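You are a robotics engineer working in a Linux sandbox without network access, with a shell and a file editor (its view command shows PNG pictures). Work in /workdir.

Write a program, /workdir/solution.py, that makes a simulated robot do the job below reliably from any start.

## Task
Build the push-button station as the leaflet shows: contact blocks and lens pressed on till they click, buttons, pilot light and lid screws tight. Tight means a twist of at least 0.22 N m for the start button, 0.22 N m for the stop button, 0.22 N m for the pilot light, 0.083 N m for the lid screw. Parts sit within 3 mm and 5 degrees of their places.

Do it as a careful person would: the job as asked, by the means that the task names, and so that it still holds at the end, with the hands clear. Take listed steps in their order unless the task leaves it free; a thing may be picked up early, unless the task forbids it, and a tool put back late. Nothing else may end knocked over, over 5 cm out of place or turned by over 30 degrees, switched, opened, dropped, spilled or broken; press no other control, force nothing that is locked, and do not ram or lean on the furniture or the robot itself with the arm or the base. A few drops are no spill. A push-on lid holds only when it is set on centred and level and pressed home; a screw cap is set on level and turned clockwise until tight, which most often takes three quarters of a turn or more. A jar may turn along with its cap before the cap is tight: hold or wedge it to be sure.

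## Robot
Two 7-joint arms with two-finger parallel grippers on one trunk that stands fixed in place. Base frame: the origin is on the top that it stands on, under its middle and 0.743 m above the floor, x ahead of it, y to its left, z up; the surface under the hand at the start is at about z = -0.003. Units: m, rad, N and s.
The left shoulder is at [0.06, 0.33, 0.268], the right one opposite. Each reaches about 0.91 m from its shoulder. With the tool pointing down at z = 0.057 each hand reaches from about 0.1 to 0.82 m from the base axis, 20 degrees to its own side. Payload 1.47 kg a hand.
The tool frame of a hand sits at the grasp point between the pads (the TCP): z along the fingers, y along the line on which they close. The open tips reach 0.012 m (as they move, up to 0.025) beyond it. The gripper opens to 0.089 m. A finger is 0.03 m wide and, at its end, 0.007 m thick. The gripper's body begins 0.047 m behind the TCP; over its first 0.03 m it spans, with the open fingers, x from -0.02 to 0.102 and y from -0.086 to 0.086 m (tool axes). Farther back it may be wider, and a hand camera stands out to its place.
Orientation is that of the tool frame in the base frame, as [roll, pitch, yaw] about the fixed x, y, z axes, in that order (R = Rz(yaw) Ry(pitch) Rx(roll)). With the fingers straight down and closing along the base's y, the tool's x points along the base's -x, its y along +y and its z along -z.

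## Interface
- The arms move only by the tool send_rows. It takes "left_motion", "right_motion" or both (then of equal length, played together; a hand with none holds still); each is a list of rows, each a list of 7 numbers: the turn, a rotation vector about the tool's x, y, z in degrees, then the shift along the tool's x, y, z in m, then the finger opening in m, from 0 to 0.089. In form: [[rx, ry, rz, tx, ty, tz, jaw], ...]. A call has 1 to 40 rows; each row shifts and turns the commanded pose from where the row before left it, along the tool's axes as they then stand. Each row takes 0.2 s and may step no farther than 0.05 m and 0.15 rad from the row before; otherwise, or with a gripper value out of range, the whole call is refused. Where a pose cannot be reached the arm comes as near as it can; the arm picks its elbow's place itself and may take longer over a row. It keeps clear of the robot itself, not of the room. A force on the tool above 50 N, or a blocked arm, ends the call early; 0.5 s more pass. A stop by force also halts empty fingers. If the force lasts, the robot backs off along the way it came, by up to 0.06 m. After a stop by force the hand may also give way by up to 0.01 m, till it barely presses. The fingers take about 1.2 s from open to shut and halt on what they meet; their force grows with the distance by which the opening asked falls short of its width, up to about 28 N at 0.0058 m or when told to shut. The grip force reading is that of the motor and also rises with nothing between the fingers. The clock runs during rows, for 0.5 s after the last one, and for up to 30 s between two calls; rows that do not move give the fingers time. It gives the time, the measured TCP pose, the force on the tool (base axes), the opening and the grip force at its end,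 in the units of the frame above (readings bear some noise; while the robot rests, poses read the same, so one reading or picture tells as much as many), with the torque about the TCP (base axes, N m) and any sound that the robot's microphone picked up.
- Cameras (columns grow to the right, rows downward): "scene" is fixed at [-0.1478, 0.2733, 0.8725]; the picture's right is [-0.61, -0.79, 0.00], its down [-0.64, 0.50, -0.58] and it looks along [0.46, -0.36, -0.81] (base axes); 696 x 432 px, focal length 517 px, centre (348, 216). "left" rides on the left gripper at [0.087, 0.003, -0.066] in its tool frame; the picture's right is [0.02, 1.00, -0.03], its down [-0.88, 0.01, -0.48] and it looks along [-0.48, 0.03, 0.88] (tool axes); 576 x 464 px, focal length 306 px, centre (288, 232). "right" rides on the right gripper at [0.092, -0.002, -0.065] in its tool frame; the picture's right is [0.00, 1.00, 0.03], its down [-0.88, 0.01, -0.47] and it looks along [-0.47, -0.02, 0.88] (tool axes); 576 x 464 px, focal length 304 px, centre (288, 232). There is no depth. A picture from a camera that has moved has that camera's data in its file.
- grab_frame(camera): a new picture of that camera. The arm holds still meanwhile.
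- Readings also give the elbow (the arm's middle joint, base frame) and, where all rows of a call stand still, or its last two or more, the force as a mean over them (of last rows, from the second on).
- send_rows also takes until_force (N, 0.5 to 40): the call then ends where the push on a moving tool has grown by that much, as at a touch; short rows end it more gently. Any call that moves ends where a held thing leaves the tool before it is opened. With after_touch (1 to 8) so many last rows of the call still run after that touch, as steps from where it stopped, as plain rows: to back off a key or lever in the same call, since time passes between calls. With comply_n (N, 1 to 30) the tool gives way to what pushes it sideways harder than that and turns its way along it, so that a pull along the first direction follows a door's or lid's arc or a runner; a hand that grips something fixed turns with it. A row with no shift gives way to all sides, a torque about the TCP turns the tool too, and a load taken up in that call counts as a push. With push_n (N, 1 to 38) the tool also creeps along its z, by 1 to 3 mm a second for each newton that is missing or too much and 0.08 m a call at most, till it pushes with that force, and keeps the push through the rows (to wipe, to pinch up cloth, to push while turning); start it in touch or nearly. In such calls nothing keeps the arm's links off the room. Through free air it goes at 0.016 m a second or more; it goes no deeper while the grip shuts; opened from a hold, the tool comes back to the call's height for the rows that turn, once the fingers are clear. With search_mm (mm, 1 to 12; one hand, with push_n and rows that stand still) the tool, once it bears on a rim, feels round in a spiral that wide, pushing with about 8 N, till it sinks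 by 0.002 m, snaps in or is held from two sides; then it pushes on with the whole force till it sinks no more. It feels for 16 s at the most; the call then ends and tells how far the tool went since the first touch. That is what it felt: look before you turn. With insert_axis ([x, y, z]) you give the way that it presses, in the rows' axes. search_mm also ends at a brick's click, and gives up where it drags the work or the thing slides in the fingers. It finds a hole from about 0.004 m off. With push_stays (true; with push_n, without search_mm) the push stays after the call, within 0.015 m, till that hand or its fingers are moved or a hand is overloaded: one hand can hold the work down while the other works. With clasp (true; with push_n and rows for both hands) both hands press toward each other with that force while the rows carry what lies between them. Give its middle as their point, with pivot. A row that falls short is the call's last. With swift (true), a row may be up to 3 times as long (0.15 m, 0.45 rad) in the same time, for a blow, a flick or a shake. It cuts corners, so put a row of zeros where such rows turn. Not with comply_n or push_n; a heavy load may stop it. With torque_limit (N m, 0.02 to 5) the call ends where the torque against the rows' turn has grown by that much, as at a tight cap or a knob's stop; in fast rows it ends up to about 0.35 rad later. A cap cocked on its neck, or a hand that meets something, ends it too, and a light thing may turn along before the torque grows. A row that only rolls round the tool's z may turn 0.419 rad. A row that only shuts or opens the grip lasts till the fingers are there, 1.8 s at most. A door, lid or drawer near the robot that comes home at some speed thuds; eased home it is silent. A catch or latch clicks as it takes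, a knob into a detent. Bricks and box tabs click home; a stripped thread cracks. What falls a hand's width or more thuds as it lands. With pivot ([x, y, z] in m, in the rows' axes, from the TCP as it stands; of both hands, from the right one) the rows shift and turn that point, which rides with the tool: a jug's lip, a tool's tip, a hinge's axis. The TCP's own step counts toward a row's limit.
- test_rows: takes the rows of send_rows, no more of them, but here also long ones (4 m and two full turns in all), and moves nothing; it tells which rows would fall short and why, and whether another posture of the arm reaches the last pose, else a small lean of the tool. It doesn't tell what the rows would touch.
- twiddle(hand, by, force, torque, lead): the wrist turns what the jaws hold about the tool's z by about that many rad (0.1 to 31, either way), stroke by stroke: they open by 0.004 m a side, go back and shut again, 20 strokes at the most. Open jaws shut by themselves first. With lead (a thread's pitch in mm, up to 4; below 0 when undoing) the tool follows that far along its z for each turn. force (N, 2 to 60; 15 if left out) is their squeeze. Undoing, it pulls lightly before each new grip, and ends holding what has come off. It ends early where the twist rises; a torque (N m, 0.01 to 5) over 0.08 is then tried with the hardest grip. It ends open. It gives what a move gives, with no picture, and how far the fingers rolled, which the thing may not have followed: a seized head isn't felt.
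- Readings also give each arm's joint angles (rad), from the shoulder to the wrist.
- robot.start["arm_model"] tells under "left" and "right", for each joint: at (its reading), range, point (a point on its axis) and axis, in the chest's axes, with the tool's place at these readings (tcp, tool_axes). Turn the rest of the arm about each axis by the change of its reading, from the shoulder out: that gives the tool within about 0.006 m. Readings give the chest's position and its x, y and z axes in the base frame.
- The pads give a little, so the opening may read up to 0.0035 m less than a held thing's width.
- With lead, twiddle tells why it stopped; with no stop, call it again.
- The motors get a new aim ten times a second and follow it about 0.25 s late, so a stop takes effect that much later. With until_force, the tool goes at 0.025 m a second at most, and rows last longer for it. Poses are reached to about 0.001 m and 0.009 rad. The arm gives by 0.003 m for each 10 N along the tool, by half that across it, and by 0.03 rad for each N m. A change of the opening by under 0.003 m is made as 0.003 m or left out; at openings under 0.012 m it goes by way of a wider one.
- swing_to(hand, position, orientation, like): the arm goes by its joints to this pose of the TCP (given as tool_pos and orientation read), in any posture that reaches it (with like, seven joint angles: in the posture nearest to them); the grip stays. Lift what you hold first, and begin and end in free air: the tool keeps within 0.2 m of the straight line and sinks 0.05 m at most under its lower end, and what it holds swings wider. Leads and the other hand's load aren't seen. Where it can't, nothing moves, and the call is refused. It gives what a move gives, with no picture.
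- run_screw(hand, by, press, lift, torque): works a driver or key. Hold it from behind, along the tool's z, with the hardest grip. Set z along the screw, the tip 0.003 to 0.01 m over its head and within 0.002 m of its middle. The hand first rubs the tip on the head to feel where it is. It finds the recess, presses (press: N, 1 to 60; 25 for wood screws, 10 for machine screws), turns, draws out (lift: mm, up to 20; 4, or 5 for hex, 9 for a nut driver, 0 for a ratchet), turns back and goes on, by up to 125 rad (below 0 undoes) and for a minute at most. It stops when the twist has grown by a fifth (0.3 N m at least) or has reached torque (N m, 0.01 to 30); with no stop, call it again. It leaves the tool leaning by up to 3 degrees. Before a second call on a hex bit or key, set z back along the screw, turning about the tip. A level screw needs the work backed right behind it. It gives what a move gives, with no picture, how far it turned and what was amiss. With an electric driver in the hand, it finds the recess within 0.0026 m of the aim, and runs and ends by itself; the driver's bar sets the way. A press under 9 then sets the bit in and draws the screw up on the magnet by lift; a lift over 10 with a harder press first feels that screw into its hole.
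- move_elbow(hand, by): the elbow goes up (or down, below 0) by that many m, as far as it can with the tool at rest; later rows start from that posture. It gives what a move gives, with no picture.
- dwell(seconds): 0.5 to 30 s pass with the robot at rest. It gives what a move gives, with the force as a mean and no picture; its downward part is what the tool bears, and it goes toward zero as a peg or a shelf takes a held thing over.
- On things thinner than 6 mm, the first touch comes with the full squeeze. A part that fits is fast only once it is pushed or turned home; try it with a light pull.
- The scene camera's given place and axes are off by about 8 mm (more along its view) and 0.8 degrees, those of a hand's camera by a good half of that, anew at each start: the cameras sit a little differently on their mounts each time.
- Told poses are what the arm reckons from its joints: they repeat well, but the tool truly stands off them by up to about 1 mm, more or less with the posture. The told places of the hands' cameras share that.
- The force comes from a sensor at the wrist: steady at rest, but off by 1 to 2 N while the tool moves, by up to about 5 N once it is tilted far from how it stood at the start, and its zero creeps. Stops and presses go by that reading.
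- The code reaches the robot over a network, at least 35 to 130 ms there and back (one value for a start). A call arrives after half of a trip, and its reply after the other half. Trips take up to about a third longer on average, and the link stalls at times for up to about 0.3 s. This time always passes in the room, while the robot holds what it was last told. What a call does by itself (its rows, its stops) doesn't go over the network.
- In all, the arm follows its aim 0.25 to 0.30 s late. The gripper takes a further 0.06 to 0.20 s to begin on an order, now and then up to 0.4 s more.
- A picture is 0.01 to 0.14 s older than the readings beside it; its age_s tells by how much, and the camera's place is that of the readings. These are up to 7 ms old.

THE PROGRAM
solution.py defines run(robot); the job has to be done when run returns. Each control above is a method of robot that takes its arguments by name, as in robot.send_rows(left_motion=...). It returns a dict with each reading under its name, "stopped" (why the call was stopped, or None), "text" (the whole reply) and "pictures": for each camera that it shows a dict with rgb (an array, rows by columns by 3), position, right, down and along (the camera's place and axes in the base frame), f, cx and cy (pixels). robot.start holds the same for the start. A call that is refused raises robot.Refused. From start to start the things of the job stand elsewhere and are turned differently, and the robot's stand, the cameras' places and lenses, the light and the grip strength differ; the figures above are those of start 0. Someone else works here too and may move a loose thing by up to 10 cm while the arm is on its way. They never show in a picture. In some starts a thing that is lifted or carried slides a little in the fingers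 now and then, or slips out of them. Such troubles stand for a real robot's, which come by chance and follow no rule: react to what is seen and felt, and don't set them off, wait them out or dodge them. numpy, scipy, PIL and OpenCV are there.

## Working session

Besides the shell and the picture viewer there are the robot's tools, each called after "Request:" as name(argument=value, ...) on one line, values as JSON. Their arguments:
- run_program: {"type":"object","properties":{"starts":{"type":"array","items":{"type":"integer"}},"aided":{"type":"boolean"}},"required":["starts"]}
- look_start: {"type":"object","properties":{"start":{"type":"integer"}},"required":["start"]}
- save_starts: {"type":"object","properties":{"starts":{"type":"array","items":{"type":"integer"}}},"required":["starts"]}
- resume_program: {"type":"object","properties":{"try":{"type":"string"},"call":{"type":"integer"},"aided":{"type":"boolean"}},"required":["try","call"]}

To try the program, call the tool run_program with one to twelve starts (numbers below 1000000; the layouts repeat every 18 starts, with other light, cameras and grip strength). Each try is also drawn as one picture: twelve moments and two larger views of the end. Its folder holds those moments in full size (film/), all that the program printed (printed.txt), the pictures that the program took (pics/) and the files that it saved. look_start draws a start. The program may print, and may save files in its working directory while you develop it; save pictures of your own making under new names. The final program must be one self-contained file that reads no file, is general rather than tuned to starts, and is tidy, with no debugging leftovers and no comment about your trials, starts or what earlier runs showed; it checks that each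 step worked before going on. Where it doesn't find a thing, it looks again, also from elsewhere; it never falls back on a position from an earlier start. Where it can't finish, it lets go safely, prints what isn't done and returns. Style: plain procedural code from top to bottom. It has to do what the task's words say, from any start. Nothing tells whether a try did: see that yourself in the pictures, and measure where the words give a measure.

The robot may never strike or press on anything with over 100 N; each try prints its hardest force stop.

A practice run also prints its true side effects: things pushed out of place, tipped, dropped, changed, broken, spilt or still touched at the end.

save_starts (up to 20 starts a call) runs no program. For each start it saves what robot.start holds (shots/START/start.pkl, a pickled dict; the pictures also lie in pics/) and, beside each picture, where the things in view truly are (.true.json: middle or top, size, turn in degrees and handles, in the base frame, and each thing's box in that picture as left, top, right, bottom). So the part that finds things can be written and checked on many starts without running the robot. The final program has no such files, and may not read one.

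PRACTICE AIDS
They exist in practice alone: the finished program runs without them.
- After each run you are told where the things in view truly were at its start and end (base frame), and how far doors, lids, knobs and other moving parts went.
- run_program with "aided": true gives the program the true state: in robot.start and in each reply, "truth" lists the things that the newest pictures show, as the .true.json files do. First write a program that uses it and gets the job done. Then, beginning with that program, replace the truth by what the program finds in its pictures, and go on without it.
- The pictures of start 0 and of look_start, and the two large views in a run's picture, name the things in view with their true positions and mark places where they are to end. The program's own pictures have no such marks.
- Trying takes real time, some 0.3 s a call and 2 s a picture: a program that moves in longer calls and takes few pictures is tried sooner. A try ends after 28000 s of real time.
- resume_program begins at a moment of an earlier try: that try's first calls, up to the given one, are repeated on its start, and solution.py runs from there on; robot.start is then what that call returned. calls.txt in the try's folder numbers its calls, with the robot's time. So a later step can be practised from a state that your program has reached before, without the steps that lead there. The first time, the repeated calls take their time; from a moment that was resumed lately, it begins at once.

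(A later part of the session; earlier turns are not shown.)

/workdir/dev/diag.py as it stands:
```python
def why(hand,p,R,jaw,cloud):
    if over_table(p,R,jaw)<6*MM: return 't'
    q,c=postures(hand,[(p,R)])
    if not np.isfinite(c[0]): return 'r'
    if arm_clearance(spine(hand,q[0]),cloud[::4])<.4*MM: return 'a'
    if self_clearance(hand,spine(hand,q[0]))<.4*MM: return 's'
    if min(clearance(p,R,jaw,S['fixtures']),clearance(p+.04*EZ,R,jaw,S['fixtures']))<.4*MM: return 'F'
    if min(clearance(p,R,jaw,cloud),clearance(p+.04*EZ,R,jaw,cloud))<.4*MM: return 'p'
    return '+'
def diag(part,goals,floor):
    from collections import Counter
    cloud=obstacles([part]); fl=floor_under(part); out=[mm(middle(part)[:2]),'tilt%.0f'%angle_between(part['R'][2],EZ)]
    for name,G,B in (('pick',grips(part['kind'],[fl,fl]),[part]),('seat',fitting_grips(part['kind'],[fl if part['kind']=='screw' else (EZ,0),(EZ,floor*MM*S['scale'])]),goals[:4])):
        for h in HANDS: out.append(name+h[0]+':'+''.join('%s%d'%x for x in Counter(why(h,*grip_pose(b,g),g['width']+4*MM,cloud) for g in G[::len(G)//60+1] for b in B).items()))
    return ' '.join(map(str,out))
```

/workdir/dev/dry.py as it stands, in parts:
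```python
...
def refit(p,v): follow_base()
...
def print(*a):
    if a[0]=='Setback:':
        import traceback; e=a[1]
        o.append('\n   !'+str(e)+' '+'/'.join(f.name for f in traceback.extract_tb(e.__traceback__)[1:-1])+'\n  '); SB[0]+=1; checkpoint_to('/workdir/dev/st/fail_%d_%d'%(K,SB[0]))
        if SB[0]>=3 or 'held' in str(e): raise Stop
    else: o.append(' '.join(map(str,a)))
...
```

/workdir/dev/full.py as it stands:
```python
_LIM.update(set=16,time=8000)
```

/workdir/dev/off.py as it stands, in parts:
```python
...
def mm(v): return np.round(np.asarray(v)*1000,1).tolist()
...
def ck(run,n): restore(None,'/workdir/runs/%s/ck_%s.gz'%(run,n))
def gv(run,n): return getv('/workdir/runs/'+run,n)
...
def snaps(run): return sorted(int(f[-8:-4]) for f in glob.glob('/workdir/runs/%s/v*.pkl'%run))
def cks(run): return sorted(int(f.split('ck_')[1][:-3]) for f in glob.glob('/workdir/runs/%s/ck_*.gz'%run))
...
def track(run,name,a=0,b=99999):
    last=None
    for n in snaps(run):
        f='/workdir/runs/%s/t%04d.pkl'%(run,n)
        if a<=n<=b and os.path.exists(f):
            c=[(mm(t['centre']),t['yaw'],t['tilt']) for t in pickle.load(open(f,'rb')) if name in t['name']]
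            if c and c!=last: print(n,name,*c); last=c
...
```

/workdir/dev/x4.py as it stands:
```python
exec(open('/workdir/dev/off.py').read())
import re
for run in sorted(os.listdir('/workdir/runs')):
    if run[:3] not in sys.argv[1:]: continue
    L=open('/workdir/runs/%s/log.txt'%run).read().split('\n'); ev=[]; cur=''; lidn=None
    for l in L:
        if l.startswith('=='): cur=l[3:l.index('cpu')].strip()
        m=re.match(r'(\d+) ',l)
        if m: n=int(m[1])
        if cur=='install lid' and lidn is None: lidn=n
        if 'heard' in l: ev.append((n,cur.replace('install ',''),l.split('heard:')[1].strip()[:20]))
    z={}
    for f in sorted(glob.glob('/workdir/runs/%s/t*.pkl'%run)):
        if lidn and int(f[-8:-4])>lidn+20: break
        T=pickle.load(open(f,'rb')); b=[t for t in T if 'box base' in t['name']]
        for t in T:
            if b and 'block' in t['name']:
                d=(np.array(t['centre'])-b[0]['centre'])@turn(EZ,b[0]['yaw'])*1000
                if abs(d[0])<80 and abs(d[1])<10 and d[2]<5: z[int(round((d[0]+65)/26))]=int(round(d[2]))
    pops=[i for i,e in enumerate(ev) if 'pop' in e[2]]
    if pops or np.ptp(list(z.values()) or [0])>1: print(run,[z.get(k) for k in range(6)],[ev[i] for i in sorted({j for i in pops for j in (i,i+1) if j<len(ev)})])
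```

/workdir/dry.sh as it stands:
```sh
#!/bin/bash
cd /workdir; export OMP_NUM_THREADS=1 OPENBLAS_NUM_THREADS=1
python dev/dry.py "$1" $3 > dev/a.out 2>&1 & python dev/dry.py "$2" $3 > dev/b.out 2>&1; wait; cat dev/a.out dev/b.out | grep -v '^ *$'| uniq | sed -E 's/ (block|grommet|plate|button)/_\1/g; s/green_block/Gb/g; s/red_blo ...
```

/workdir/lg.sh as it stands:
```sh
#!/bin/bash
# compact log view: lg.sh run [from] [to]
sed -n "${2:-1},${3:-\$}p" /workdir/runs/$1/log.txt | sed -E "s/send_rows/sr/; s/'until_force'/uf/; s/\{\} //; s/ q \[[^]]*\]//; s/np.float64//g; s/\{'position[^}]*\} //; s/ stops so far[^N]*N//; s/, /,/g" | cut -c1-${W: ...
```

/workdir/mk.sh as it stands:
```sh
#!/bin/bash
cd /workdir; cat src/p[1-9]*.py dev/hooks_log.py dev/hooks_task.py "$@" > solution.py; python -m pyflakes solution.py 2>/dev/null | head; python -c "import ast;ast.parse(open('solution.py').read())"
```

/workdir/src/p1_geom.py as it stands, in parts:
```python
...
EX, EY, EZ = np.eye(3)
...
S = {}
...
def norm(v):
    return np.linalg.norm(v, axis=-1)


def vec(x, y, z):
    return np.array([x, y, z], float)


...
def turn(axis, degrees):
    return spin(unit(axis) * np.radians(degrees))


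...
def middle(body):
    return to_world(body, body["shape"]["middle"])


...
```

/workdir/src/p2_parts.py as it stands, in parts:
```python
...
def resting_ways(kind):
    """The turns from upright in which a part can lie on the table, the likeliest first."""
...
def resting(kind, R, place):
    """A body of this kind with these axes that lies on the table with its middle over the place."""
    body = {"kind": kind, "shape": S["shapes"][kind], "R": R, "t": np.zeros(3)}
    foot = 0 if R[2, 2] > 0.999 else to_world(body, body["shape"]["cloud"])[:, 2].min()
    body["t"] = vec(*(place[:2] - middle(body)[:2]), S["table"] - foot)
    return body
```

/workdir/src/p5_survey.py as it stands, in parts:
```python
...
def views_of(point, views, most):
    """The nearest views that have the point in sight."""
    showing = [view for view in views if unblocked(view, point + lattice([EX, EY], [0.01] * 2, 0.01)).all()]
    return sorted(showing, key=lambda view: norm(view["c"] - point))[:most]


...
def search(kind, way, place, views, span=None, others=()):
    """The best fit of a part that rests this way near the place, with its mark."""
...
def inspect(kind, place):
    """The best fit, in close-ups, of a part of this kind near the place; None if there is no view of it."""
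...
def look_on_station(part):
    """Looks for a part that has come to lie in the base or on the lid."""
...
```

View /workdir/v/a.png

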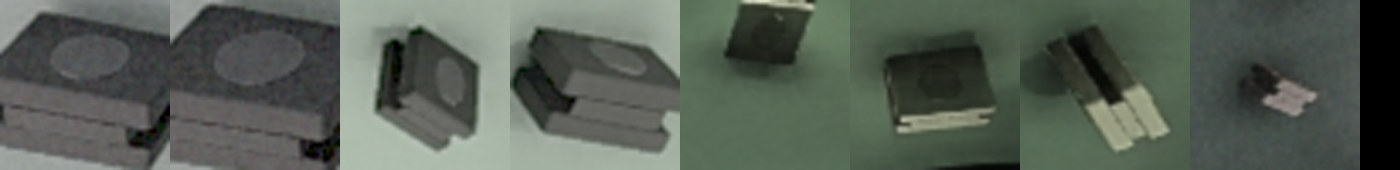

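```bash
cd /workdir && export OMP_NUM_THREADS=1 OPENBLAS_NUM_THREADS=1; sed -n 95,140p dev/dry.py | cut -c1-260; grep -n "take green block\|inspect green\|Setback" runs/054_start92/log.txt | head -12 | cut -c1-170; cat > dev/x1.py <<'E'
exec(open('/workdir/dev/off.py').read())
run='054_start92'; print(cks(run)[:12]); print([n for n in snaps(run) if n<330]); track(run,'green contact',100,200)
E
python3 dev/x1.py | cut -c1-900
```

```text
        S['robot'].q[hand]=q1; S['robot'].pose[hand]=(p,R); S['last']=S['robot'].reply(); return True
    return False
_br=brace
def brace(*a):
    old=S['brace']; r=_br(*a)
    o.append('keep' if old is S['brace'] else 'B%s%.0f'%(S['brace']['hand'][0],angle_between(S['brace']['R'][:,2],-EZ))); return r
_tap=tap
def tap(h,y,a): _tap(h,y,a); return vec(0,0,3 if a[1]==-2.7 else 0.5)
_see=see_to
def see_to(action,parts,*a):
    if action is tighten_button and len(sys.argv)<3 and len(parts)>1: checkpoint_to('/workdir/dev/st/btn_%d'%K)
    _see(action,parts,*a)
_p=print
class Stop(Exception): pass
def print(*a):
    if a[0]=='Setback:':
        import traceback; e=a[1]
        o.append('\n   !'+str(e)+' '+'/'.join(f.name for f in traceback.extract_tb(e.__traceback__)[1:-1])+'\n  '); SB[0]+=1; checkpoint_to('/workdir/dev/st/fail_%d_%d'%(K,SB[0]))
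        if SB[0]>=3 or 'held' in str(e): raise Stop
    else: o.append(' '.join(map(str,a)))
def checkpoint_to(path):
    d=os.getcwd(); os.chdir(os.path.dirname(path)); checkpoint(os.path.basename(path)); os.chdir(d)
def prepare(k):
    global K,N,SB,H
    K=k; layout(k); S.update(unloaded={h:np.zeros(3) for h in HANDS},brace=None,heard='',avoid=[],shaken=False); S['handles']=[pickle.load(open('/workdir/dev/st/drivers.pkl','rb'))[k]['t']]; S['robot']=Fake(); N=[0]; SB=[0]; H=[0]; b=S['base']
    o[:]=['(%.0f,%.0f,%.0f)'%(*b['t'][:2]*1000,heading(b['R'][:,0]))]; S['last']=S['robot'].reply(); park(other_hand(S['working'])); del o[1:]
if __name__=='__main__' and len(sys.argv)>1:
  for k in eval(sys.argv[1]):
    prepare(k); t=time.time()
    if len(sys.argv)>2:
        restore(None,'/workdir/dev/st/ck_btn_%d.gz'%k); S['robot']=Fake(); S['steps']=[s for s in S['steps'] if s[0]['seat'][2]>40 and 'plate' not in s[0]['kind']]; b=S['base']; o.append('(%.0f,%.0f,%.0f)'%(*b['t'][:2]*1000,heading(b['R'][:,0])))
    S['in a row']=0
    try: build(); park(S['working'])
    except (Stop,RuntimeError) as e: o.append('STOP')
    _p(k,'%.0fs'%(time.time()-t),'takes',N[0],'calls',S['robot'].n,'high',H[0],*o,flush=True)
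118:   # take green block 5.47 right [390.3, -171.3, 5.0] grip [-23.6, 0.0, 29.5] w 37.2 lean 34 56 to [544.0, -434.0, -1.2]
142:   # take green block 1.92 right [544.6, -434.2, 18.0] grip [0.0, 4.0, 50.0] w 11.8 lean 0 0 to 180
176:   # take green block 8.52 right [265.4, -280.2, 4.7] grip [-21.0, 0.0, 39.4] w 37.2 lean 58 32 to [544.0, -434.0, -1.2]
200:   # take green block 1.88 right [541.5, -427.5, 18.0] grip [0.0, 0.0, 48.9] w 37.2 lean 0 0 to 0
244:!! Setback: the green block does not sit in its place
286:   # inspect green block [354.1, -294.2, 17.4] 0.14 [367.7, -296.0, 4.5] [-1.0, -0.0, 0.0] cpu 1.6
293:   # inspect green block [369.2, -327.1, 17.3] 0.16 [367.4, -303.2, 4.7] [-1.0, -0.0, 0.0] cpu 1.7
300:   # inspect green block [371.3, -279.6, 17.4] 0.15 [368.8, -295.2, 4.8] [-1.0, -0.0, 0.0] cpu 2.0
338:   # inspect green block [381.4, -312.6, 17.8] 0.16 [368.2, -302.4, 4.7] [-1.0, -0.0, -0.0] cpu 1.6
345:   # inspect green block [358.0, -325.3, 17.8] 0.17 [366.7, -303.2, 4.7] [-1.0, -0.0, -0.0] cpu 1.6
352:!! Setback: the green block was not found
784:   # inspect green block [368.9, -284.0, 17.3] 0.2 [367.3, -301.2, 4.6] [-1.0, -0.0, -0.0] cpu 1.4
[67, 85, 127, 181, 281, 346, 423, 483, 582, 666, 746, 826]
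[3, 5, 7, 9, 12, 14, 16, 18, 21, 23, 25, 27, 32, 34, 36, 38, 40, 42, 46, 48, 50, 56, 58, 60, 62, 65, 67, 71, 80, 85, 89, 99, 104, 109, 118, 127, 132, 141, 146, 149, 158, 169, 171, 173, 175, 177, 179, 181, 187, 189, 191, 193, 195, 197, 199, 204, 206, 208, 210, 212, 214, 216, 218, 220, 222, 224, 226, 228, 230, 232, 234, 236, 238, 240, 242, 244, 246, 248, 250, 254, 256, 258, 260, 265, 267, 269, 271, 273, 275, 277, 279, 281, 289, 298, 303, 311, 320, 325]
104 green contact ([260.0, -280.0, 5.0], -167.0, 90) ([545.0, -434.0, 18.0], -90.0, 0)
118 green contact ([260.0, -280.0, 5.0], -167.0, 90) ([252.0, 65.0, 81.0], -105.0, 0)
127 green contact ([260.0, -280.0, 5.0], -167.0, 90) ([253.0, 64.0, 23.0], -105.0, 0)
141 green contact ([544.0, -434.0, 53.0], -60.0, 180) ([253.0, 64.0, 23.0], -105.0, 0)
146 green contact ([544.0, -435.0, 18.0], -60.0, 180) ([253.0, 64.0, 23.0], -105.0, 0)
158 green contact ([246.0, 40.0, 82.0], 75.0, 179) ([253.0, 64.0, 23.0], -105.0, 0)
169 green contact ([247.0, 41.0, 24.0], 72.0, 158) ([252.0, 58.0, 23.0], -108.0, 0)
```

```bash
cd /workdir && export OMP_NUM_THREADS=1 OPENBLAS_NUM_THREADS=1; sed -i "s/brace=None,heard='',avoid=\[\],shaken=False);/brace=None,clicks=0,avoid=[],shaken=False); S['steps'][0].insert(1,S['steps'][0].pop());/" dev/dry.py; cat > dev/x1.py <<'E'
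exec(open('/workdir/dev/off.py').read())
run='054_start92'
ck(run,67); p=min((q for q in S['parts'] if q['kind']=='green block'),key=lambda q:norm(q['t']-vec(.26,-.28,0)))
vs=[gv(run,n) for n in snaps(run) if n<=67]; near=views_of(middle(p),vs,3); t=time.time()
f=search('green block',resting_ways('green block')[0],middle(p),near); print('old axis',p['R'][:,2].round(2),p['mark'],'new',f['R'][:,2].round(2),f['mark'],time.time()-t)
ck(run,127); p=min((q for q in S['parts'] if q['kind']=='green block'),key=lambda q:norm(q['t']-vec(.26,-.28,0)))
p.update(resting('green block',turn(EZ,-60),vec(.544,-.435,0)))
try: refit(p,[gv(run,146)]); print('accepted')
except RuntimeError as e: print(e)
VS=[gv(run,n) for n in (146,149)]
def close_ups(*a,**k): return VS
f=inspect('green block',vec(.544,-.435,.018)); print(f['mark'],f['R'][2].round(2))
ck(run,181); VS=[gv(run,n) for n in (277,279,281)]; p=[q for q in S['parts'] if q['kind']=='green block' and q['t'] is None][0]
look_on_station(p); print(p['t'] is not None and (mm(middle(p)),p['R'][2].round(2),p['mark']))
E
python3 dev/x1.py
```

```text
old axis [ 0.98  0.21 -0.  ] 0.4808311702693158 new [-0.97 -0.24 -0.  ] 0.5264193085811449 0.6810257434844971
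the green block is not as it was
0.6162050382879074 [-0. -0. -1.]
False
```

```bash
cd /workdir && ./dry.sh "[4,9,5]" "[17,14,8]" | cut -c1-420
```

```text
Traceback (most recent call last):
  File "/workdir/dev/dry.py", line 127, in <module>
    try: build(); park(S['working'])
         ~~~~~^^
  File "p7_task", line 647, in build
  File "/workdir/dev/dry.py", line 106, in see_to
    _see(action,parts,*a)
    ~~~~^^^^^^^^^^^^^^^^^
  File "p7_task", line 631, in see_to
  File "p7_task", line 618, in attempt
  File "p7_task", line 378, in tighten_button
  File "p7_task", line 325, in_plate_as_seen
  File "p3_vision", line 228, in best_shift
  File "p3_vision", line 119, in edge_samples
    K=k; layout(k); S.update(unloaded={h:np.zeros(3) for h in HANDS},brace=None,clicks=0,avoid=[],shaken=False); S['steps'][0].insert(1,S['steps'][0].pop()); S['handles']=[pickle.load(open('/workdir/dev/st/drivers.pkl','rb'))[k]['t']]; S['robot']=Fake(); N=[0]; SB=[0]; H=[0]; b=S['base']
                                              ^^^^^^^^^
KeyError: 'c'
Traceback (most recent call last):
  File "/workdir/dev/dry.py", line 127, in <module>
    try: build(); park(S['working'])
         ~~~~~^^
  File "p7_task", line 647, in build
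  File "/workdir/dev/dry.py", line 106, in see_to
    _see(action,parts,*a)
    ~~~~^^^^^^^^^^^^^^^^^
  File "p7_task", line 631, in see_to
  File "p7_task", line 618, in attempt
  File "p7_task", line 378, in tighten_button
  File "p7_task", line 325, in_plate_as_seen
  File "p3_vision", line 228, in best_shift
  File "p3_vision", line 119, in edge_samples
    K=k; layout(k); S.update(unloaded={h:np.zeros(3) for h in HANDS},brace=None,clicks=0,avoid=[],shaken=False); S['steps'][0].insert(1,S['steps'][0].pop()); S['handles']=[pickle.load(open('/workdir/dev/st/drivers.pkl','rb'))[k]['t']]; S['robot']=Fake(); N=[0]; SB=[0]; H=[0]; b=S['base']
                                              ^^^^^^^^^
KeyError: 'c'
```

```bash
cd /workdir && grep -n "plate_skew" dev/dry.py; sed -i "s/^def plate_skew.*/def plate_as_seen(p,v): return {**p,'skew':0,'mark':1}/" dev/dry.py; grep -n "plate_as_seen" dev/dry.py;  ./dry.sh "[4,9,5]" "[17,14,8]" | cut -c1-420
```

```text
48:def plate_skew(*a): return 0
48:def plate_as_seen(p,v): return {**p,'skew':0,'mark':1}
4 110s takes 32 calls 729 high 5 (285,-188,9) base:3.4l ->(230,-120,-91) Gb:10.0l Bb:9.9l [clear Rb 4.7 10s] base:1.3l ->(240,-20,-101) Br12 Bl25 Bl45 screw:3.8r screw:3.6l Bl53 keep keep
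9 98s takes 32 calls 697 high 1 (157,-123,-86) base:6.0r ->(230,-120,-96) Gb:10.0l Wb:9.1l base:1.1l ->(250,-20,-96) white_grommet:9.4l Br12 Bl25 Bl35 screw:4.7l [clear screw 11.3 2s] screw:11.3r screw:4.5r Bl53 keep keep
5 118s takes 35 calls 740 high 1 (289,-167,-102) base:1.2l ->(300,-50,-102) [clear Bb 2.4 9s] [clear Rb 1.8 10s] Rb:9.6r Wb:9.2r Br12 Bl25 Bl45 screw:3.5l screw:5.3r Bl53 keep keep
17 149s takes 35 calls 737 high 2 (410,94,-23) base:2.1l ->(330,80,-103) Gb:9.6r [clear white_grommet 5.3 9s] green_plate:9.0l [clear stop_button 0.9 15s] Br12 Bl25 Bl45 screw:3.7l [clear screw 5.0 4s] screw:5.0l screw:4.4l screw:2.0l Bl53 keep keep
14 168s takes 38 calls 763 high 12 (282,-101,-81) [clear Bb 2.4 9s] Gb:9.2r Rb:10.3l [clear Rb 5.5 7s] 
   FLY left [283.5, -87.4, 107.8] lean0 -> [18.1, 214.4, 89.2] lean31 p-4@7,a-3@10,s-78@11, | p-4@8,s-75@13, | p-4@12,s-39@15, | s-41@15,down pick/fetch/install:Rb
   !the left arm did not get through install/fetch/take/take/pick/travel
   [clear Rb 6.8 7s] base:0.7l ->(280,-20,-91) white_plate:10.3r Br25 Bl25 Bl35 screw:3.7l screw:8.6l screw:4.2r Bl53 keep keep
8 143s takes 35 calls 764 high 0 (313,-190,-76) base:4.4l ->(240,130,-96) Gb:9.5l [clear Gb 1.3 12s] Gb:9.9l [clear Wb 4.3 10s] base:1.1r ->(300,0,-96) Br25 Bl25 keep screw:6.7r screw:3.0l screw:4.2r Bl53 keep keep
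```

```bash
cd /workdir && ./mk.sh dev/full.py && cp -r src old/src_c17a && df -h /workdir | tail -1
```

```text
/dev/vda        252G   21G   61G  25% /
```

Request:
run_program(starts=[109,113,116,119,120,121,122,124,112,99], aided=true)

```text
start 109: the program ran to its end; ended at 2525 s after 1418 calls; force stops 0; side effects: none; picture: runs/055_start109/film.png
truly, at the start (base frame, m): button box base middle [0.315, 0.086, 0.025], turned -82.0 degrees; cable grommet middle [0.171, -0.004, 0.005], turned -8.0 degrees; blanking grommet middle [0.109, 0.25, 0.005], turned 166.0 degrees; button box lid middle [0.165, 0.499, 0.015], turned 175.0 degrees; red legend plate middle [0.199, 0.2, -0.002], turned -40.0 degrees; white legend plate middle [0.126, -0.091, -0.002], turned -2.0 degrees; green contact block middle [0.479, 0.354, 0.002], turned -168.0 degrees; red contact block middle [0.274, 0.344, 0.002], turned 141.0 degrees; red contact block middle [0.449, 0.128, 0.002], turned 69.0 degrees; white contact block middle [0.226, 0.398, 0.002], turned -26.0 degrees; blue contact block middle [0.39, 0.352, 0.002], turned 162.0 degrees; start button middle [0.204, 0.115, 0.012], turned -74.0 degrees; stop button middle [0.42, -0.005, 0.014], turned 174.0 degrees; pilot light middle [0.36, 0.274, 0.013], turned -61.0 degrees; amber lens middle [0.303, 0.239, 0.003], turned -72.0 degrees; lid screw middle [0.349, -0.14, -0.001], turned -145.0 degrees
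truly, at the end (base frame, m): button box base middle [0.322, 0.028, 0.025], turned -92.0 degrees; cable grommet middle [0.316, 0.134, 0.011], turned 88.0 degrees; blanking grommet middle [0.31, -0.077, 0.011], turned -92.0 degrees; button box lid middle [0.323, 0.028, 0.041], turned -92.0 degrees; green legend plate middle [0.322, 0.084, 0.06], turned -92.0 degrees; red legend plate middle [0.32, 0.028, 0.06], turned -92.0 degrees; white legend plate middle [0.318, -0.028, 0.06], turned -92.0 degrees; start button middle [0.329, 0.084, 0.064], turned 4.0 degrees; stop button middle [0.327, 0.028, 0.072], turned 44.0 degrees; pilot light middle [0.325, -0.028, 0.064], turned -42.0 degrees; amber lens middle [0.325, -0.028, 0.083], turned -102.0 degrees; lid screw middle [0.345, 0.124, 0.052], turned 47.0 degrees
[566] Setback: the red plate is not between the fingers
[633] Setback: the start button is not as it was
[1413] The station is built.

start 113: the program ran to its end; ended at 2469 s after 1424 calls; force stops 0; side effects: none; picture: runs/055_start113/film.png
truly, at the start (base frame, m): button box base middle [0.291, -0.168, 0.025], turned -102.0 degrees; cable grommet middle [0.198, -0.269, 0.008], turned 164.0 degrees; blanking grommet middle [0.445, -0.31, 0.008], turned 80.0 degrees; button box lid middle [0.446, 0.022, 0.017], turned -130.0 degrees; green legend plate middle [0.219, -0.432, 0.001], turned -87.0 degrees; red legend plate middle [0.065, -0.47, 0.001], turned -3.0 degrees; white legend plate middle [0.56, -0.546, 0.001], turned 31.0 degrees; green contact block middle [0.246, 0.045, 0.005], turned 81.0 degrees; green contact block middle [0.339, 0.08, 0.005], turned -83.0 degrees; red contact block middle [0.215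, -0.206, 0.005], turned -43.0 degrees; red contact block middle [0.454, -0.213, 0.005], turned -30.0 degrees; white contact block middle [0.409, -0.19, 0.005], turned -21.0 degrees; start button middle [0.324, -0.52, 0.014], turned 164.0 degrees; stop button middle [0.404, -0.38, 0.016], turned -28.0 degrees; pilot light middle [0.486, -0.175, 0.015], turned -22.0 degrees; amber lens middle [0.389, -0.574, 0.006], turned -27.0 degrees
truly, at the end (base frame, m): button box base middle [0.299, -0.048, 0.025], turned -104.0 degrees; cable grommet middle [0.314, 0.044, 0.013], turned 76.0 degrees; button box lid middle [0.3, -0.048, 0.039], turned -104.0 degrees; green legend plate middle [0.309, 0.0, 0.056], turned -104.0 degrees; red legend plate middle [0.297, -0.048, 0.056], turned -104.0 degrees; white legend plate middle [0.285, -0.095, 0.056], turned -104.0 degrees; start button middle [0.315, -0.002, 0.059], turned 113.0 degrees; stop button middle [0.304, -0.049, 0.067], turned -164.0 degrees; amber lens middle [0.292, -0.097, 0.076], turned -102.0 degrees; lid screw middle [0.338, 0.029, 0.049], turned 104.0 degrees; red screwdriver middle [0.372, -0.655, 0.101], turned -62.0 degrees
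[145] Setback: the blue block is not between the fingers
[1422] The station is built.

start 116: the program ran to its end; ended at 2676 s after 1499 calls; force stops 0; side effects: none; picture: runs/055_start116/film.png
truly, at the start (base frame, m): button box base middle [0.314, -0.189, 0.026], turned -76.0 degrees; blanking grommet middle [0.47, -0.052, 0.006], turned 109.0 degrees; button box lid middle [0.41, 0.079, 0.016], turned -84.0 degrees; green legend plate middle [0.477, -0.295, -0.001], turned 107.0 degrees; red legend plate middle [0.407, -0.244, -0.001], turned -69.0 degrees; white legend plate middle [0.373, -0.409, -0.001], turned 128.0 degrees; green contact block middle [0.296, -0.004, 0.003], turned -142.0 degrees; green contact block middle [0.24, -0.027, 0.003], turned -66.0 degrees; red contact block middle [0.075, -0.165, 0.003], turned 149.0 degrees; red contact block middle [0.469, -0.131, 0.003], turned 23.0 degrees; white contact block middle [0.101, 0.077, 0.003], turned -47.0 degrees; blue contact block middle [0.396, -0.182, 0.003], turned -103.0 degrees; start button middle [0.366, -0.485, 0.014], turned 20.0 degrees; stop button middle [0.539, -0.455, 0.015], turned -44.0 degrees; pilot light middle [0.217, -0.341, 0.014], turned 176.0 degrees; amber lens middle [0.167, -0.247, 0.004], turned 51.0 degrees
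truly, at the end (base frame, m): button box base middle [0.298, -0.002, 0.026], turned -99.0 degrees; cable grommet middle [0.304, 0.105, 0.013], turned 81.0 degrees; blanking grommet middle [0.272, -0.106, 0.013], turned 81.0 degrees; button box lid middle [0.298, -0.002, 0.042], turned -99.0 degrees; green legend plate middle [0.304, 0.053, 0.061], turned -99.0 degrees; red legend plate middle [0.295, -0.003, 0.061], turned -98.0 degrees; white legend plate middle [0.286, -0.057, 0.061], turned -99.0 degrees; start button middle [0.311, 0.053, 0.066], turned 54.0 degrees; stop button middle [0.303, -0.003, 0.074], turned 53.0 degrees; pilot light middle [0.294, -0.059, 0.066], turned 144.0 degrees; amber lens middle [0.294, -0.059, 0.085], turned -49.0 degrees; lid screw middle [0.303, -0.101, 0.054], turned -106.0 degrees; lid screw middle [0.333, 0.092, 0.054], turned -41.0 degrees; red screwdriver middle [0.415, -0.584, 0.114], turned -121.0 degrees
[337] Setback: the red block lies otherwise than it seemed to
[1497] The station is built.

start 119: the program ran to its end; ended at 2557 s after 1537 calls; force stops 0; side effects: none; picture: runs/055_start119/film.png
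truly, at the start (base frame, m): button box base middle [0.442, -0.396, 0.025], turned 122.0 degrees; cable grommet middle [0.446, -0.112, 0.005], turned -33.0 degrees; blanking grommet middle [0.347, 0.1, 0.005], turned -32.0 degrees; button box lid middle [0.292, 0.066, 0.015], turned -38.0 degrees; green legend plate middle [0.594, -0.194, -0.002], turned -67.0 degrees; red legend plate middle [0.351, -0.234, -0.002], turned -105.0 degrees; white legend plate middle [0.854, -0.192, -0.002], turned -147.0 degrees; green contact block middle [0.403, -0.18, 0.002], turned -154.0 degrees; green contact block middle [0.283, -0.007, 0.002], turned 42.0 degrees; red contact block middle [0.355, -0.111, 0.002], turned -30.0 degrees; red contact block middle [0.188, 0.05, 0.002], turned 69.0 degrees; white contact block middle [0.251, -0.161, 0.002], turned 41.0 degrees; blue contact block middle [0.298, -0.349, 0.002], turned 50.0 degrees; start button middle [0.545, -0.54, 0.013], turned -132.0 degrees; stop button middle [0.484, -0.235, 0.014], turned -41.0 degrees; pilot light middle [0.521, -0.092, 0.013], turned 120.0 degrees
truly, at the end (base frame, m): button box base middle [0.233, -0.091, 0.025], turned -97.0 degrees; blanking grommet middle [0.211, -0.193, 0.012], turned -97.0 degrees; button box lid middle [0.233, -0.092, 0.041], turned -97.0 degrees; green legend plate middle [0.236, -0.037, 0.059], turned -100.0 degrees; red legend plate middle [0.23, -0.092, 0.059], turned -96.0 degrees; white legend plate middle [0.223, -0.146, 0.059], turned -98.0 degrees; start button middle [0.244, -0.038, 0.063], turned -98.0 degrees; stop button middle [0.238, -0.092, 0.072], turned -11.0 degrees; pilot light middle [0.231, -0.147, 0.064], turned 32.0 degrees; amber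 lens middle [0.231, -0.147, 0.082], turned 60.0 degrees; lid screw middle [0.265, 0.001, 0.052], turned 148.0 degrees; lid screw middle [0.241, -0.188, 0.052], turned 54.0 degrees
[877] Setback: the start button did not get tight
[1537] The station is built.

start 120: the program ran to its end; ended at 3147 s after 1692 calls; force stops 0; side effects: none; picture: runs/055_start120/film.png
truly, at the start (base frame, m): button box base middle [0.375, -0.304, 0.021], turned 150.0 degrees; blanking grommet middle [0.292, -0.09, 0.003], turned 93.0 degrees; button box lid middle [0.46, 0.026, 0.012], turned -72.0 degrees; green legend plate middle [0.219, -0.392, 0.005], turned 100.0 degrees; red legend plate middle [0.17, -0.29, -0.003], turned 66.0 degrees; white legend plate middle [0.335, -0.445, -0.003], turned 138.0 degrees; green contact block middle [0.489, -0.123, 0.0], turned -136.0 degrees; green contact block middle [0.105, 0.12, 0.0], turned 40.0 degrees; red contact block middle [0.191, -0.146, 0.0], turned 44.0 degrees; red contact block middle [0.348, -0.051, 0.0], turned 24.0 degrees; white contact block middle [0.43, -0.197, 0.0], turned 88.0 degrees; blue contact block middle [0.286, -0.152, 0.0], turned -135.0 degrees; start button middle [0.113, -0.456, 0.01], turned 43.0 degrees; stop button middle [0.23, -0.216, 0.011], turned 149.0 degrees; pilot light middle [0.158, -0.223, 0.011], turned 85.0 degrees; amber lens middle [0.364, -0.126, 0.002], turned -155.0 degrees
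truly, at the end (base frame, m): button box base middle [0.257, -0.004, 0.021], turned -103.0 degrees; cable grommet middle [0.27, 0.09, 0.009], turned -103.0 degrees; blanking grommet middle [0.228, -0.094, 0.009], turned 77.0 degrees; button box lid middle [0.258, -0.004, 0.035], turned -103.0 degrees; green legend plate middle [0.266, 0.045, 0.052], turned -103.0 degrees; red legend plate middle [0.255, -0.004, 0.052], turned -103.0 degrees; white legend plate middle [0.244, -0.052, 0.052], turned -103.0 degrees; start button middle [0.273, 0.044, 0.056], turned -178.0 degrees; stop button middle [0.262, -0.005, 0.064], turned -14.0 degrees; pilot light middle [0.25, -0.053, 0.057], turned 11.0 degrees; amber lens middle [0.25, -0.053, 0.073], turned -139.0 degrees; lid screw middle [0.294, 0.076, 0.046], turned -88.0 degrees; red screwdriver middle [0.357, -0.553, 0.098], turned -127.0 degrees
[484] Setback: the green plate may have tipped as it was set down
[531] Setback: the left arm did not get through
[541] Setback: the right arm did not get through
[601] Setback: the left arm did not get through
[1137] Setback: the box is not as it was
[1672] The station is built.

start 121: the program ran to its end; ended at 2541 s after 1402 calls; force stops 0; side effects: none; picture: runs/055_start121/film.png
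truly, at the start (base frame, m): button box base middle [0.184, -0.054, 0.02], turned -114.0 degrees; cable grommet middle [0.234, 0.208, 0.001], turned -115.0 degrees; blanking grommet middle [0.477, 0.338, 0.001], turned 114.0 degrees; button box lid middle [0.411, 0.308, 0.011], turned -96.0 degrees; green legend plate middle [0.357, -0.039, -0.006], turned 134.0 degrees; red legend plate middle [0.413, -0.251, -0.006], turned -72.0 degrees; white legend plate middle [0.463, -0.043, -0.006], turned -180.0 degrees; green contact block middle [0.331, 0.35, -0.002], turned -89.0 degrees; green contact block middle [0.367, 0.04, -0.002], turned 174.0 degrees; red contact block middle [0.287, 0.415, -0.002], turned 18.0 degrees; red contact block middle [0.293, 0.197, -0.002], turned -83.0 degrees; white contact block middle [0.246, 0.347, -0.002], turned 169.0 degrees; blue contact block middle [0.354, 0.115, -0.002], turned -110.0 degrees; start button middle [0.205, -0.235, 0.008], turned 70.0 degrees; stop button middle [0.39, -0.179, 0.009], turned 177.0 degrees; pilot light middle [0.561, -0.26, 0.009], turned 51.0 degrees
truly, at the end (base frame, m): button box base middle [0.268, 0.022, 0.02], turned -97.0 degrees; button box lid middle [0.268, 0.022, 0.035], turned -97.0 degrees; green legend plate middle [0.272, 0.076, 0.054], turned -97.0 degrees; red legend plate middle [0.265, 0.023, 0.054], turned -97.0 degrees; start button middle [0.279, 0.075, 0.057], turned 167.0 degrees; stop button middle [0.272, 0.022, 0.066], turned -24.0 degrees; amber lens middle [0.266, -0.031, 0.076], turned -9.0 degrees; lid screw middle [0.299, 0.112, 0.046], turned 19.0 degrees
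[379] Setback: the white block is not between the fingers
[1397] The station is built.

start 122: the program ran to its end; ended at 1430 s after 564 calls; force stops 0; side effects: none; picture: runs/055_start122/film.png
truly, at the start (base frame, m): button box base middle [0.281, -0.101, 0.022], turned -81.0 degrees; cable grommet middle [0.14, -0.084, 0.004], turned -35.0 degrees; blanking grommet middle [0.206, 0.114, 0.004], turned 154.0 degrees; button box lid middle [0.364, 0.156, 0.013], turned 89.0 degrees; green legend plate middle [0.497, -0.408, -0.004], turned 85.0 degrees; red legend plate middle [0.36, -0.103, -0.004], turned -14.0 degrees; white legend plate middle [0.085, -0.152, -0.004], turned -94.0 degrees; green contact block middle [0.346, -0.03, 0.0], turned -112.0 degrees; red contact block middle [0.439, -0.004, 0.0], turned -140.0 degrees; red contact block middle [0.03, 0.227, 0.0], turned 49.0 degrees; white contact block middle [0.292, 0.115, 0.0], turned -61.0 degrees; blue contact block middle [0.455, -0.292, 0.0], turned -30.0 degrees; start button middle [0.18, -0.401, 0.01], turned -85.0 degrees; stop button middle [0.415, -0.239, 0.012], turned -106.0 degrees; pilot light middle [0.365, -0.412, 0.011], turned 146.0 degrees; amber lens middle [0.213, 0.02, 0.002], turned 125.0 degrees
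truly, at the end (base frame, m): button box base middle [0.28, -0.099, 0.022], turned -81.0 degrees; cable grommet middle [0.14, -0.084, 0.004], turned -35.0 degrees; blanking grommet middle [0.206, 0.114, 0.004], turned 154.0 degrees; button box lid middle [0.364, 0.156, 0.013], turned 89.0 degrees; green legend plate middle [0.497, -0.408, -0.004], turned 85.0 degrees; red legend plate middle [0.36, -0.103, -0.004], turned -14.0 degrees; white legend plate middle [0.085, -0.152, -0.004], turned -94.0 degrees; green contact block middle [0.278, -0.059, 0.017], turned 100.0 degrees; green contact block middle [0.274, -0.033, 0.017], turned 99.0 degrees; red contact block middle [0.282, -0.085, 0.017], turned -81.0 degrees; red contact block middle [0.35, 0.409, 0.0], turned 3.0 degrees; white contact block middle [0.291, -0.138, 0.017], turned -81.0 degrees; start button middle [0.18, -0.401, 0.01], turned -85.0 degrees; stop button middle [0.415, -0.239, 0.012], turned -106.0 degrees; pilot light middle [0.365, -0.412, 0.011], turned 146.0 degrees; amber lens middle [0.213, 0.02, 0.002], turned 125.0 degrees
[51] Setback: the lid was not found
[85] Setback: the lid was not found
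[385] Setback: the left arm did not get through
[397] Setback: the red block is not between the fingers
[415] Setback: the left arm did not get through
[469] Setback: the red block is not between the fingers
[512] Setback: the left arm did not get through
[513] Setback: the left arm did not get through
[514] Setback: the left arm did not get through
[515] Setback: the left arm did not get through
[539] Setback: the left arm did not get through
[562] Setback: the left arm did not get through
[563] Setback: the left arm did not get through
[563] Stopped: a step failed again and again
[564] Not done: red block, black grommet, white grommet, lid, green plate, red plate, white plate, start button, pilot button, stop button, screw, screw, lens

start 124: the program ran to its end; ended at 2502 s after 1441 calls; force stops 0; side effects: none; picture: runs/055_start124/film.png
truly, at the start (base frame, m): button box base middle [0.335, 0.038, 0.024], turned -85.0 degrees; cable grommet middle [0.159, 0.083, 0.005], turned 144.0 degrees; blanking grommet middle [0.184, -0.078, 0.005], turned -46.0 degrees; button box lid middle [0.378, 0.316, 0.015], turned -84.0 degrees; green legend plate middle [0.296, -0.349, -0.002], turned 165.0 degrees; red legend plate middle [0.422, -0.144, -0.002], turned 8.0 degrees; white legend plate middle [0.098, -0.177, -0.002], turned -48.0 degrees; green contact block middle [0.258, 0.216, 0.002], turned 125.0 degrees; green contact block middle [0.324, 0.194, 0.002], turned 146.0 degrees; red contact block middle [0.252, 0.29, 0.002], turned -44.0 degrees; red contact block middle [0.393, 0.157, 0.002], turned -68.0 degrees; white contact block middle [0.455, 0.147, 0.002], turned 35.0 degrees; blue contact block middle [0.278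, 0.366, 0.002], turned -156.0 degrees; start button middle [0.419, 0.024, 0.012], turned -10.0 degrees; stop button middle [0.426, -0.294, 0.014], turned -42.0 degrees; pilot light middle [0.553, -0.264, 0.013], turned 81.0 degrees
truly, at the end (base frame, m): button box base middle [0.332, 0.044, 0.024], turned -87.0 degrees; cable grommet middle [0.319, 0.143, 0.011], turned 93.0 degrees; blanking grommet middle [0.328, -0.057, 0.011], turned -87.0 degrees; button box lid middle [0.333, 0.043, 0.039], turned -87.0 degrees; green legend plate middle [0.327, 0.095, 0.057], turned -87.0 degrees; red legend plate middle [0.33, 0.042, 0.057], turned -87.0 degrees; white legend plate middle [0.332, -0.009, 0.057], turned -87.0 degrees; start button middle [0.334, 0.096, 0.061], turned -42.0 degrees; stop button middle [0.337, 0.043, 0.069], turned -34.0 degrees; pilot light middle [0.339, -0.009, 0.062], turned 122.0 degrees; amber lens middle [0.339, -0.009, 0.079], turned 11.0 degrees; lid screw middle [0.347, 0.136, 0.05], turned -130.0 degrees
[534] Setback: the fingers did not get to the green plate
[542] Setback: the fingers did not get to the green plate
[612] Setback: the fingers did not get to the green plate
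[621] Setback: the fingers did not get to the green plate
[1435] The station is built.

start 112: the program ran to its end; ended at 2724 s after 1556 calls; force stops 0; side effects: none; picture: runs/055_start112/film.png
truly, at the start (base frame, m): button box base middle [0.285, -0.188, 0.018], turned 9.0 degrees; cable grommet middle [0.33, -0.039, 0.001], turned -135.0 degrees; blanking grommet middle [0.249, 0.02, 0.001], turned 161.0 degrees; button box lid middle [0.403, 0.132, 0.01], turned -105.0 degrees; green legend plate middle [0.478, -0.28, -0.005], turned 94.0 degrees; red legend plate middle [0.198, -0.296, -0.005], turned 9.0 degrees; white legend plate middle [0.259, -0.443, -0.005], turned 163.0 degrees; green contact block middle [0.433, -0.194, -0.002], turned 121.0 degrees; green contact block middle [0.167, 0.034, -0.002], turned 119.0 degrees; red contact block middle [0.086, 0.073, -0.002], turned -59.0 degrees; red contact block middle [0.451, -0.042, -0.002], turned 115.0 degrees; white contact block middle [0.348, 0.26, -0.002], turned -42.0 degrees; start button middle [0.601, -0.391, 0.007], turned 74.0 degrees; stop button middle [0.378, -0.502, 0.009], turned -59.0 degrees; pilot light middle [0.293, -0.084, 0.008], turned -72.0 degrees; amber lens middle [0.249, 0.111, 0.0], turned 86.0 degrees
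truly, at the end (base frame, m): button box base middle [0.237, -0.019, 0.018], turned -102.0 degrees; cable grommet middle [0.248, 0.073, 0.007], turned -102.0 degrees; button box lid middle [0.238, -0.019, 0.032], turned -102.0 degrees; green legend plate middle [0.245, 0.029, 0.049], turned -102.0 degrees; red legend plate middle [0.235, -0.019, 0.049], turned -102.0 degrees; white legend plate middle [0.225, -0.066, 0.049], turned -101.0 degrees; start button middle [0.251, 0.028, 0.052], turned -25.0 degrees; stop button middle [0.241, -0.02, 0.06], turned -122.0 degrees; pilot light middle [0.231, -0.068, 0.053], turned 69.0 degrees; amber lens middle [0.231, -0.068, 0.069], turned 44.0 degrees; lid screw middle [0.272, 0.06, 0.042], turned 154.0 degrees
[510] Setback: the lid slipped out of the fingers
[583] Setback: the left arm did not get through
[590] Setback: the left arm did not get through
[607] Setback: the right arm did not get through
[1551] The station is built.

start 99: the program ran to its end; ended at 2799 s after 1542 calls; force stops 0; side effects: none; picture: runs/055_start99/film.png
truly, at the start (base frame, m): button box base middle [0.157, -0.123, 0.023], turned -86.0 degrees; cable grommet middle [0.303, -0.077, 0.004], turned -21.0 degrees; blanking grommet middle [0.2, -0.295, 0.004], turned -155.0 degrees; button box lid middle [0.404, 0.086, 0.014], turned 99.0 degrees; green legend plate middle [0.484, -0.414, -0.003], turned 38.0 degrees; red legend plate middle [0.438, -0.237, -0.003], turned 50.0 degrees; white legend plate middle [0.195, -0.378, -0.003], turned 180.0 degrees; green contact block middle [0.389, 0.288, 0.001], turned -135.0 degrees; red contact block middle [0.476, -0.098, 0.001], turned -94.0 degrees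; white contact block middle [0.486, 0.043, 0.001], turned -128.0 degrees; blue contact block middle [0.275, 0.021, 0.001], turned 71.0 degrees; start button middle [0.352, -0.451, 0.011], turned 150.0 degrees; stop button middle [0.386, -0.125, 0.013], turned 138.0 degrees; pilot light middle [0.45, -0.147, 0.012], turned 44.0 degrees; amber lens middle [0.335, -0.278, 0.003], turned 120.0 degrees; lid screw middle [0.381, -0.262, -0.001], turned -23.0 degrees
truly, at the end (base frame, m): button box base middle [0.271, 0.017, 0.023], turned -107.0 degrees; blanking grommet middle [0.232, -0.076, 0.01], turned 73.0 degrees; button box lid middle [0.272, 0.018, 0.038], turned -107.0 degrees; green legend plate middle [0.284, 0.069, 0.056], turned -107.0 degrees; red legend plate middle [0.269, 0.019, 0.056], turned -108.0 degrees; white legend plate middle [0.253, -0.032, 0.056], turned -110.0 degrees; start button middle [0.292, 0.067, 0.06], turned -122.0 degrees; stop button middle [0.276, 0.016, 0.069], turned 30.0 degrees; pilot light middle [0.26, -0.034, 0.061], turned 59.0 degrees; amber lens middle [0.335, -0.278, 0.003], turned 120.0 degrees; lid screw middle [0.317, 0.099, 0.053], turned 12.0 degrees; lid screw middle [0.107, -0.386, -0.001], turned -54.0 degrees; red screwdriver middle [0.372, -0.57, 0.106], turned -112.0 degrees
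[835] Setback: the pilot button did not get tight
[1057] Setback: the fingers did not get to the screw
[1066] Setback: the right arm did not get through
[1080] Setback: the screw slipped out of the fingers
[1205] Setback: the screw was not found
[1277] Setback: the screw cannot be gripped as it lies
[1351] Setback: the screw lies otherwise than it seemed to
[1363] Setback: the screw is not as it was
[1436] Setback: the fingers did not get to the screw
[1453] Setback: the screw is not between the fingers
[1534] Setback: the screw lies otherwise than it seemed to
[1534] Stopped: a step failed again and again
[1537] Not done: screw, screw, lens
```

```bash
cd /workdir && export OMP_NUM_THREADS=1 OPENBLAS_NUM_THREADS=1; python3 dev/x4.py 055; python3 dev/x5.py 055; python3 dev/x2.py | grep ^055; grep -n "take red block\|Setback\|inspect red" runs/055_start122/log.txt | cut -c1-170; cat lq.sh
```

```text
055_start109 1.069 [1, 0, 0, 0, 1, 0]  lens 39.3 ['snap']
055_start112 0.936 [0, 0, -1, 1, 0, 0]  lens 39.5 ['snap']
055_start113 0.94 [0, -1, -1, 0, 1, 0]  lens 39.4 ['snap']
055_start116 1.082 [0, 0, 1, -1, 0, 0]  lens 39.7 ['snap']
055_start119 1.055 [1, -1, 0, -1, -1, 0]  lens None ['snap']
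055_start120 0.956 [1, 0, 1, 0, 1, 0]  lens None ['snap']
055_start121 1.029 [0, 0, -1, 0, 0, -1]  lens None ['snap']
055_start122 1.011 [1, -1, -1, -1, 0]  lens None None
055_start124 1.014 [0, 0, -1, -1, -1, -1]  lens None ['snap']
055_start99 1.021 [0, -1, 0, -1, 0, -2]  lens None None
055_start119 r (759, (0, 0, 0, -3, 18)) -> 885 (1, 3, 1, -6, 20) | tighten_button start button | tighten_button start button
055_start119 r (1019, (1, 3, 1, -7, 20)) -> 1034 (1, 0, 0, -3, 18) | install stop button | install stop button
53:!! Setback: the lid was not found
89:!! Setback: the lid was not found
139:   # inspect red block [30.0, 227.2, 0.6] 0.65 [30.2, 227.1, 2.8] [-1.0, 0.0, 0.0] cpu 2.7
418:   # take red block 9.52 left [439.3, -3.7, 2.9] grip [-19.2, 0.0, 12.7] w 36.2 lean 0 0 to [412.0, 4.7, 3.0]
440:   # take red block 5.58 left [413.0, -14.0, 2.9] grip [-23.7, 0.0, 27.1] w 36.2 lean 26 64 to [494.0, 238.0, -2.7]
465:   # take red block 1.99 left [493.8, 232.9, 15.9] grip [0.0, 0.0, 48.3] w 36.2 lean 0 0 to 180
504:   # take red block 5.53 left [30.6, 226.7, 2.8] grip [-23.8, -2.6, 36.5] w 38.3 lean 31 31 to [342.4, 351.7, 3.0]
505:!! Setback: the left arm did not get through
513:   # take red block 7.88 left [30.6, 226.9, 2.8] grip [-24.2, 28.6, 16.7] w 33.4 lean 31 31 to [353.8, 375.6, 3.0]
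524:!! Setback: the red block is not between the fingers
545:   # inspect red block [30.9, 228.2, 2.8] 0.67 [30.7, 228.5, 2.8] [-1.0, -0.0, 0.0] cpu 3.5
548:!! Setback: the left arm did not get through
616:   # take red block 8.25 left [30.6, 228.5, 2.8] grip [-23.8, -2.6, 36.4] w 38.3 lean 31 31 to [342.5, 351.4, 3.0]
625:!! Setback: the red block is not between the fingers
645:   # inspect red block [44.9, 224.5, 2.6] 0.71 [44.6, 224.6, 2.8] [-1.0, -0.0, 0.0] cpu 4.4
651:   # take red block 8.13 right [44.8, 224.7, 2.8] grip [-22.1, 31.5, 16.7] w 33.4 lean 55 55 to [360.7, 437.2, 3.0]
675:   # take red block 8.37 left [342.3, 436.3, 0.7] grip [-23.9, 0.0, 29.2] w 36.2 lean 34 56 to [412.0, -14.0, -5.0]
680:!! Setback: the left arm did not get through
685:   # take red block 8.94 left [342.3, 436.3, 3.0] grip [-21.9, 0.0, 7.9] w 36.2 lean 12 12 to [412.0, 4.7, 3.0]
686:!! Setback: the left arm did not get through
691:   # take red block 2.88 left [342.3, 436.3, 3.0] grip [-17.5, -7.5, 9.2] w 49.2 lean 0 0 to [478.4, 308.4, 3.0]
692:!! Setback: the left arm did not get through
697:   # take red block 2.9 left [342.3, 436.3, 3.0] grip [-24.6, 21.0, 16.7] w 33.4 lean 0 0 to [469.2, 305.3, 3.0]
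698:!! Setback: the left arm did not get through
703:   # take red block 3.06 right [342.3, 436.3, 3.0] grip [-23.7, 3.7, 18.7] w 37.4 lean 31 31 to [364.7, 423.2, 3.0]
731:   # take red block 12.21 left [345.9, 423.1, 3.0] grip [-19.2, 0.0, 16.7] w 36.2 lean 0 0 to [412.0, 4.7, 0.7]
732:!! Setback: the left arm did not get through
737:   # take red block 2.63 right [345.9, 423.1, 3.0] grip [-22.4, 0.6, 17.3] w 49.2 lean 31 31 to [368.7, 409.1, 3.0]
760:   # take red block 9.91 left [350.7, 408.5, 0.8] grip [-23.9, 0.0, 34.0] w 36.2 lean 34 56 to [412.0, -14.0, -5.0]
765:!! Setback: the left arm did not get through
770:   # take red block 10.38 left [350.7, 408.5, 3.1] grip [-19.2, 0.0, 12.7] w 36.2 lean 0 0 to [412.0, 4.7, 3.0]
771:!! Setback: the left arm did not get through
#!/bin/bash
W=330 /workdir/lg.sh "$@" | sed -E 's/ T \[[^]]*\]//' | grep -v -E "swing_to [lr]|^[0-9]+ [0-9./]+ sr . [0-9]+ \[[^]]*\] F \[-?0\.[0-9],-?0\.[0-9],-?0\.[0-9]\] w [0-9.]+ g [0-9.]+$" | awk '/^   # [-0-9.]+ \[/{printf "%s",$0; next}{printf "\n%s",$0}'; echo
```

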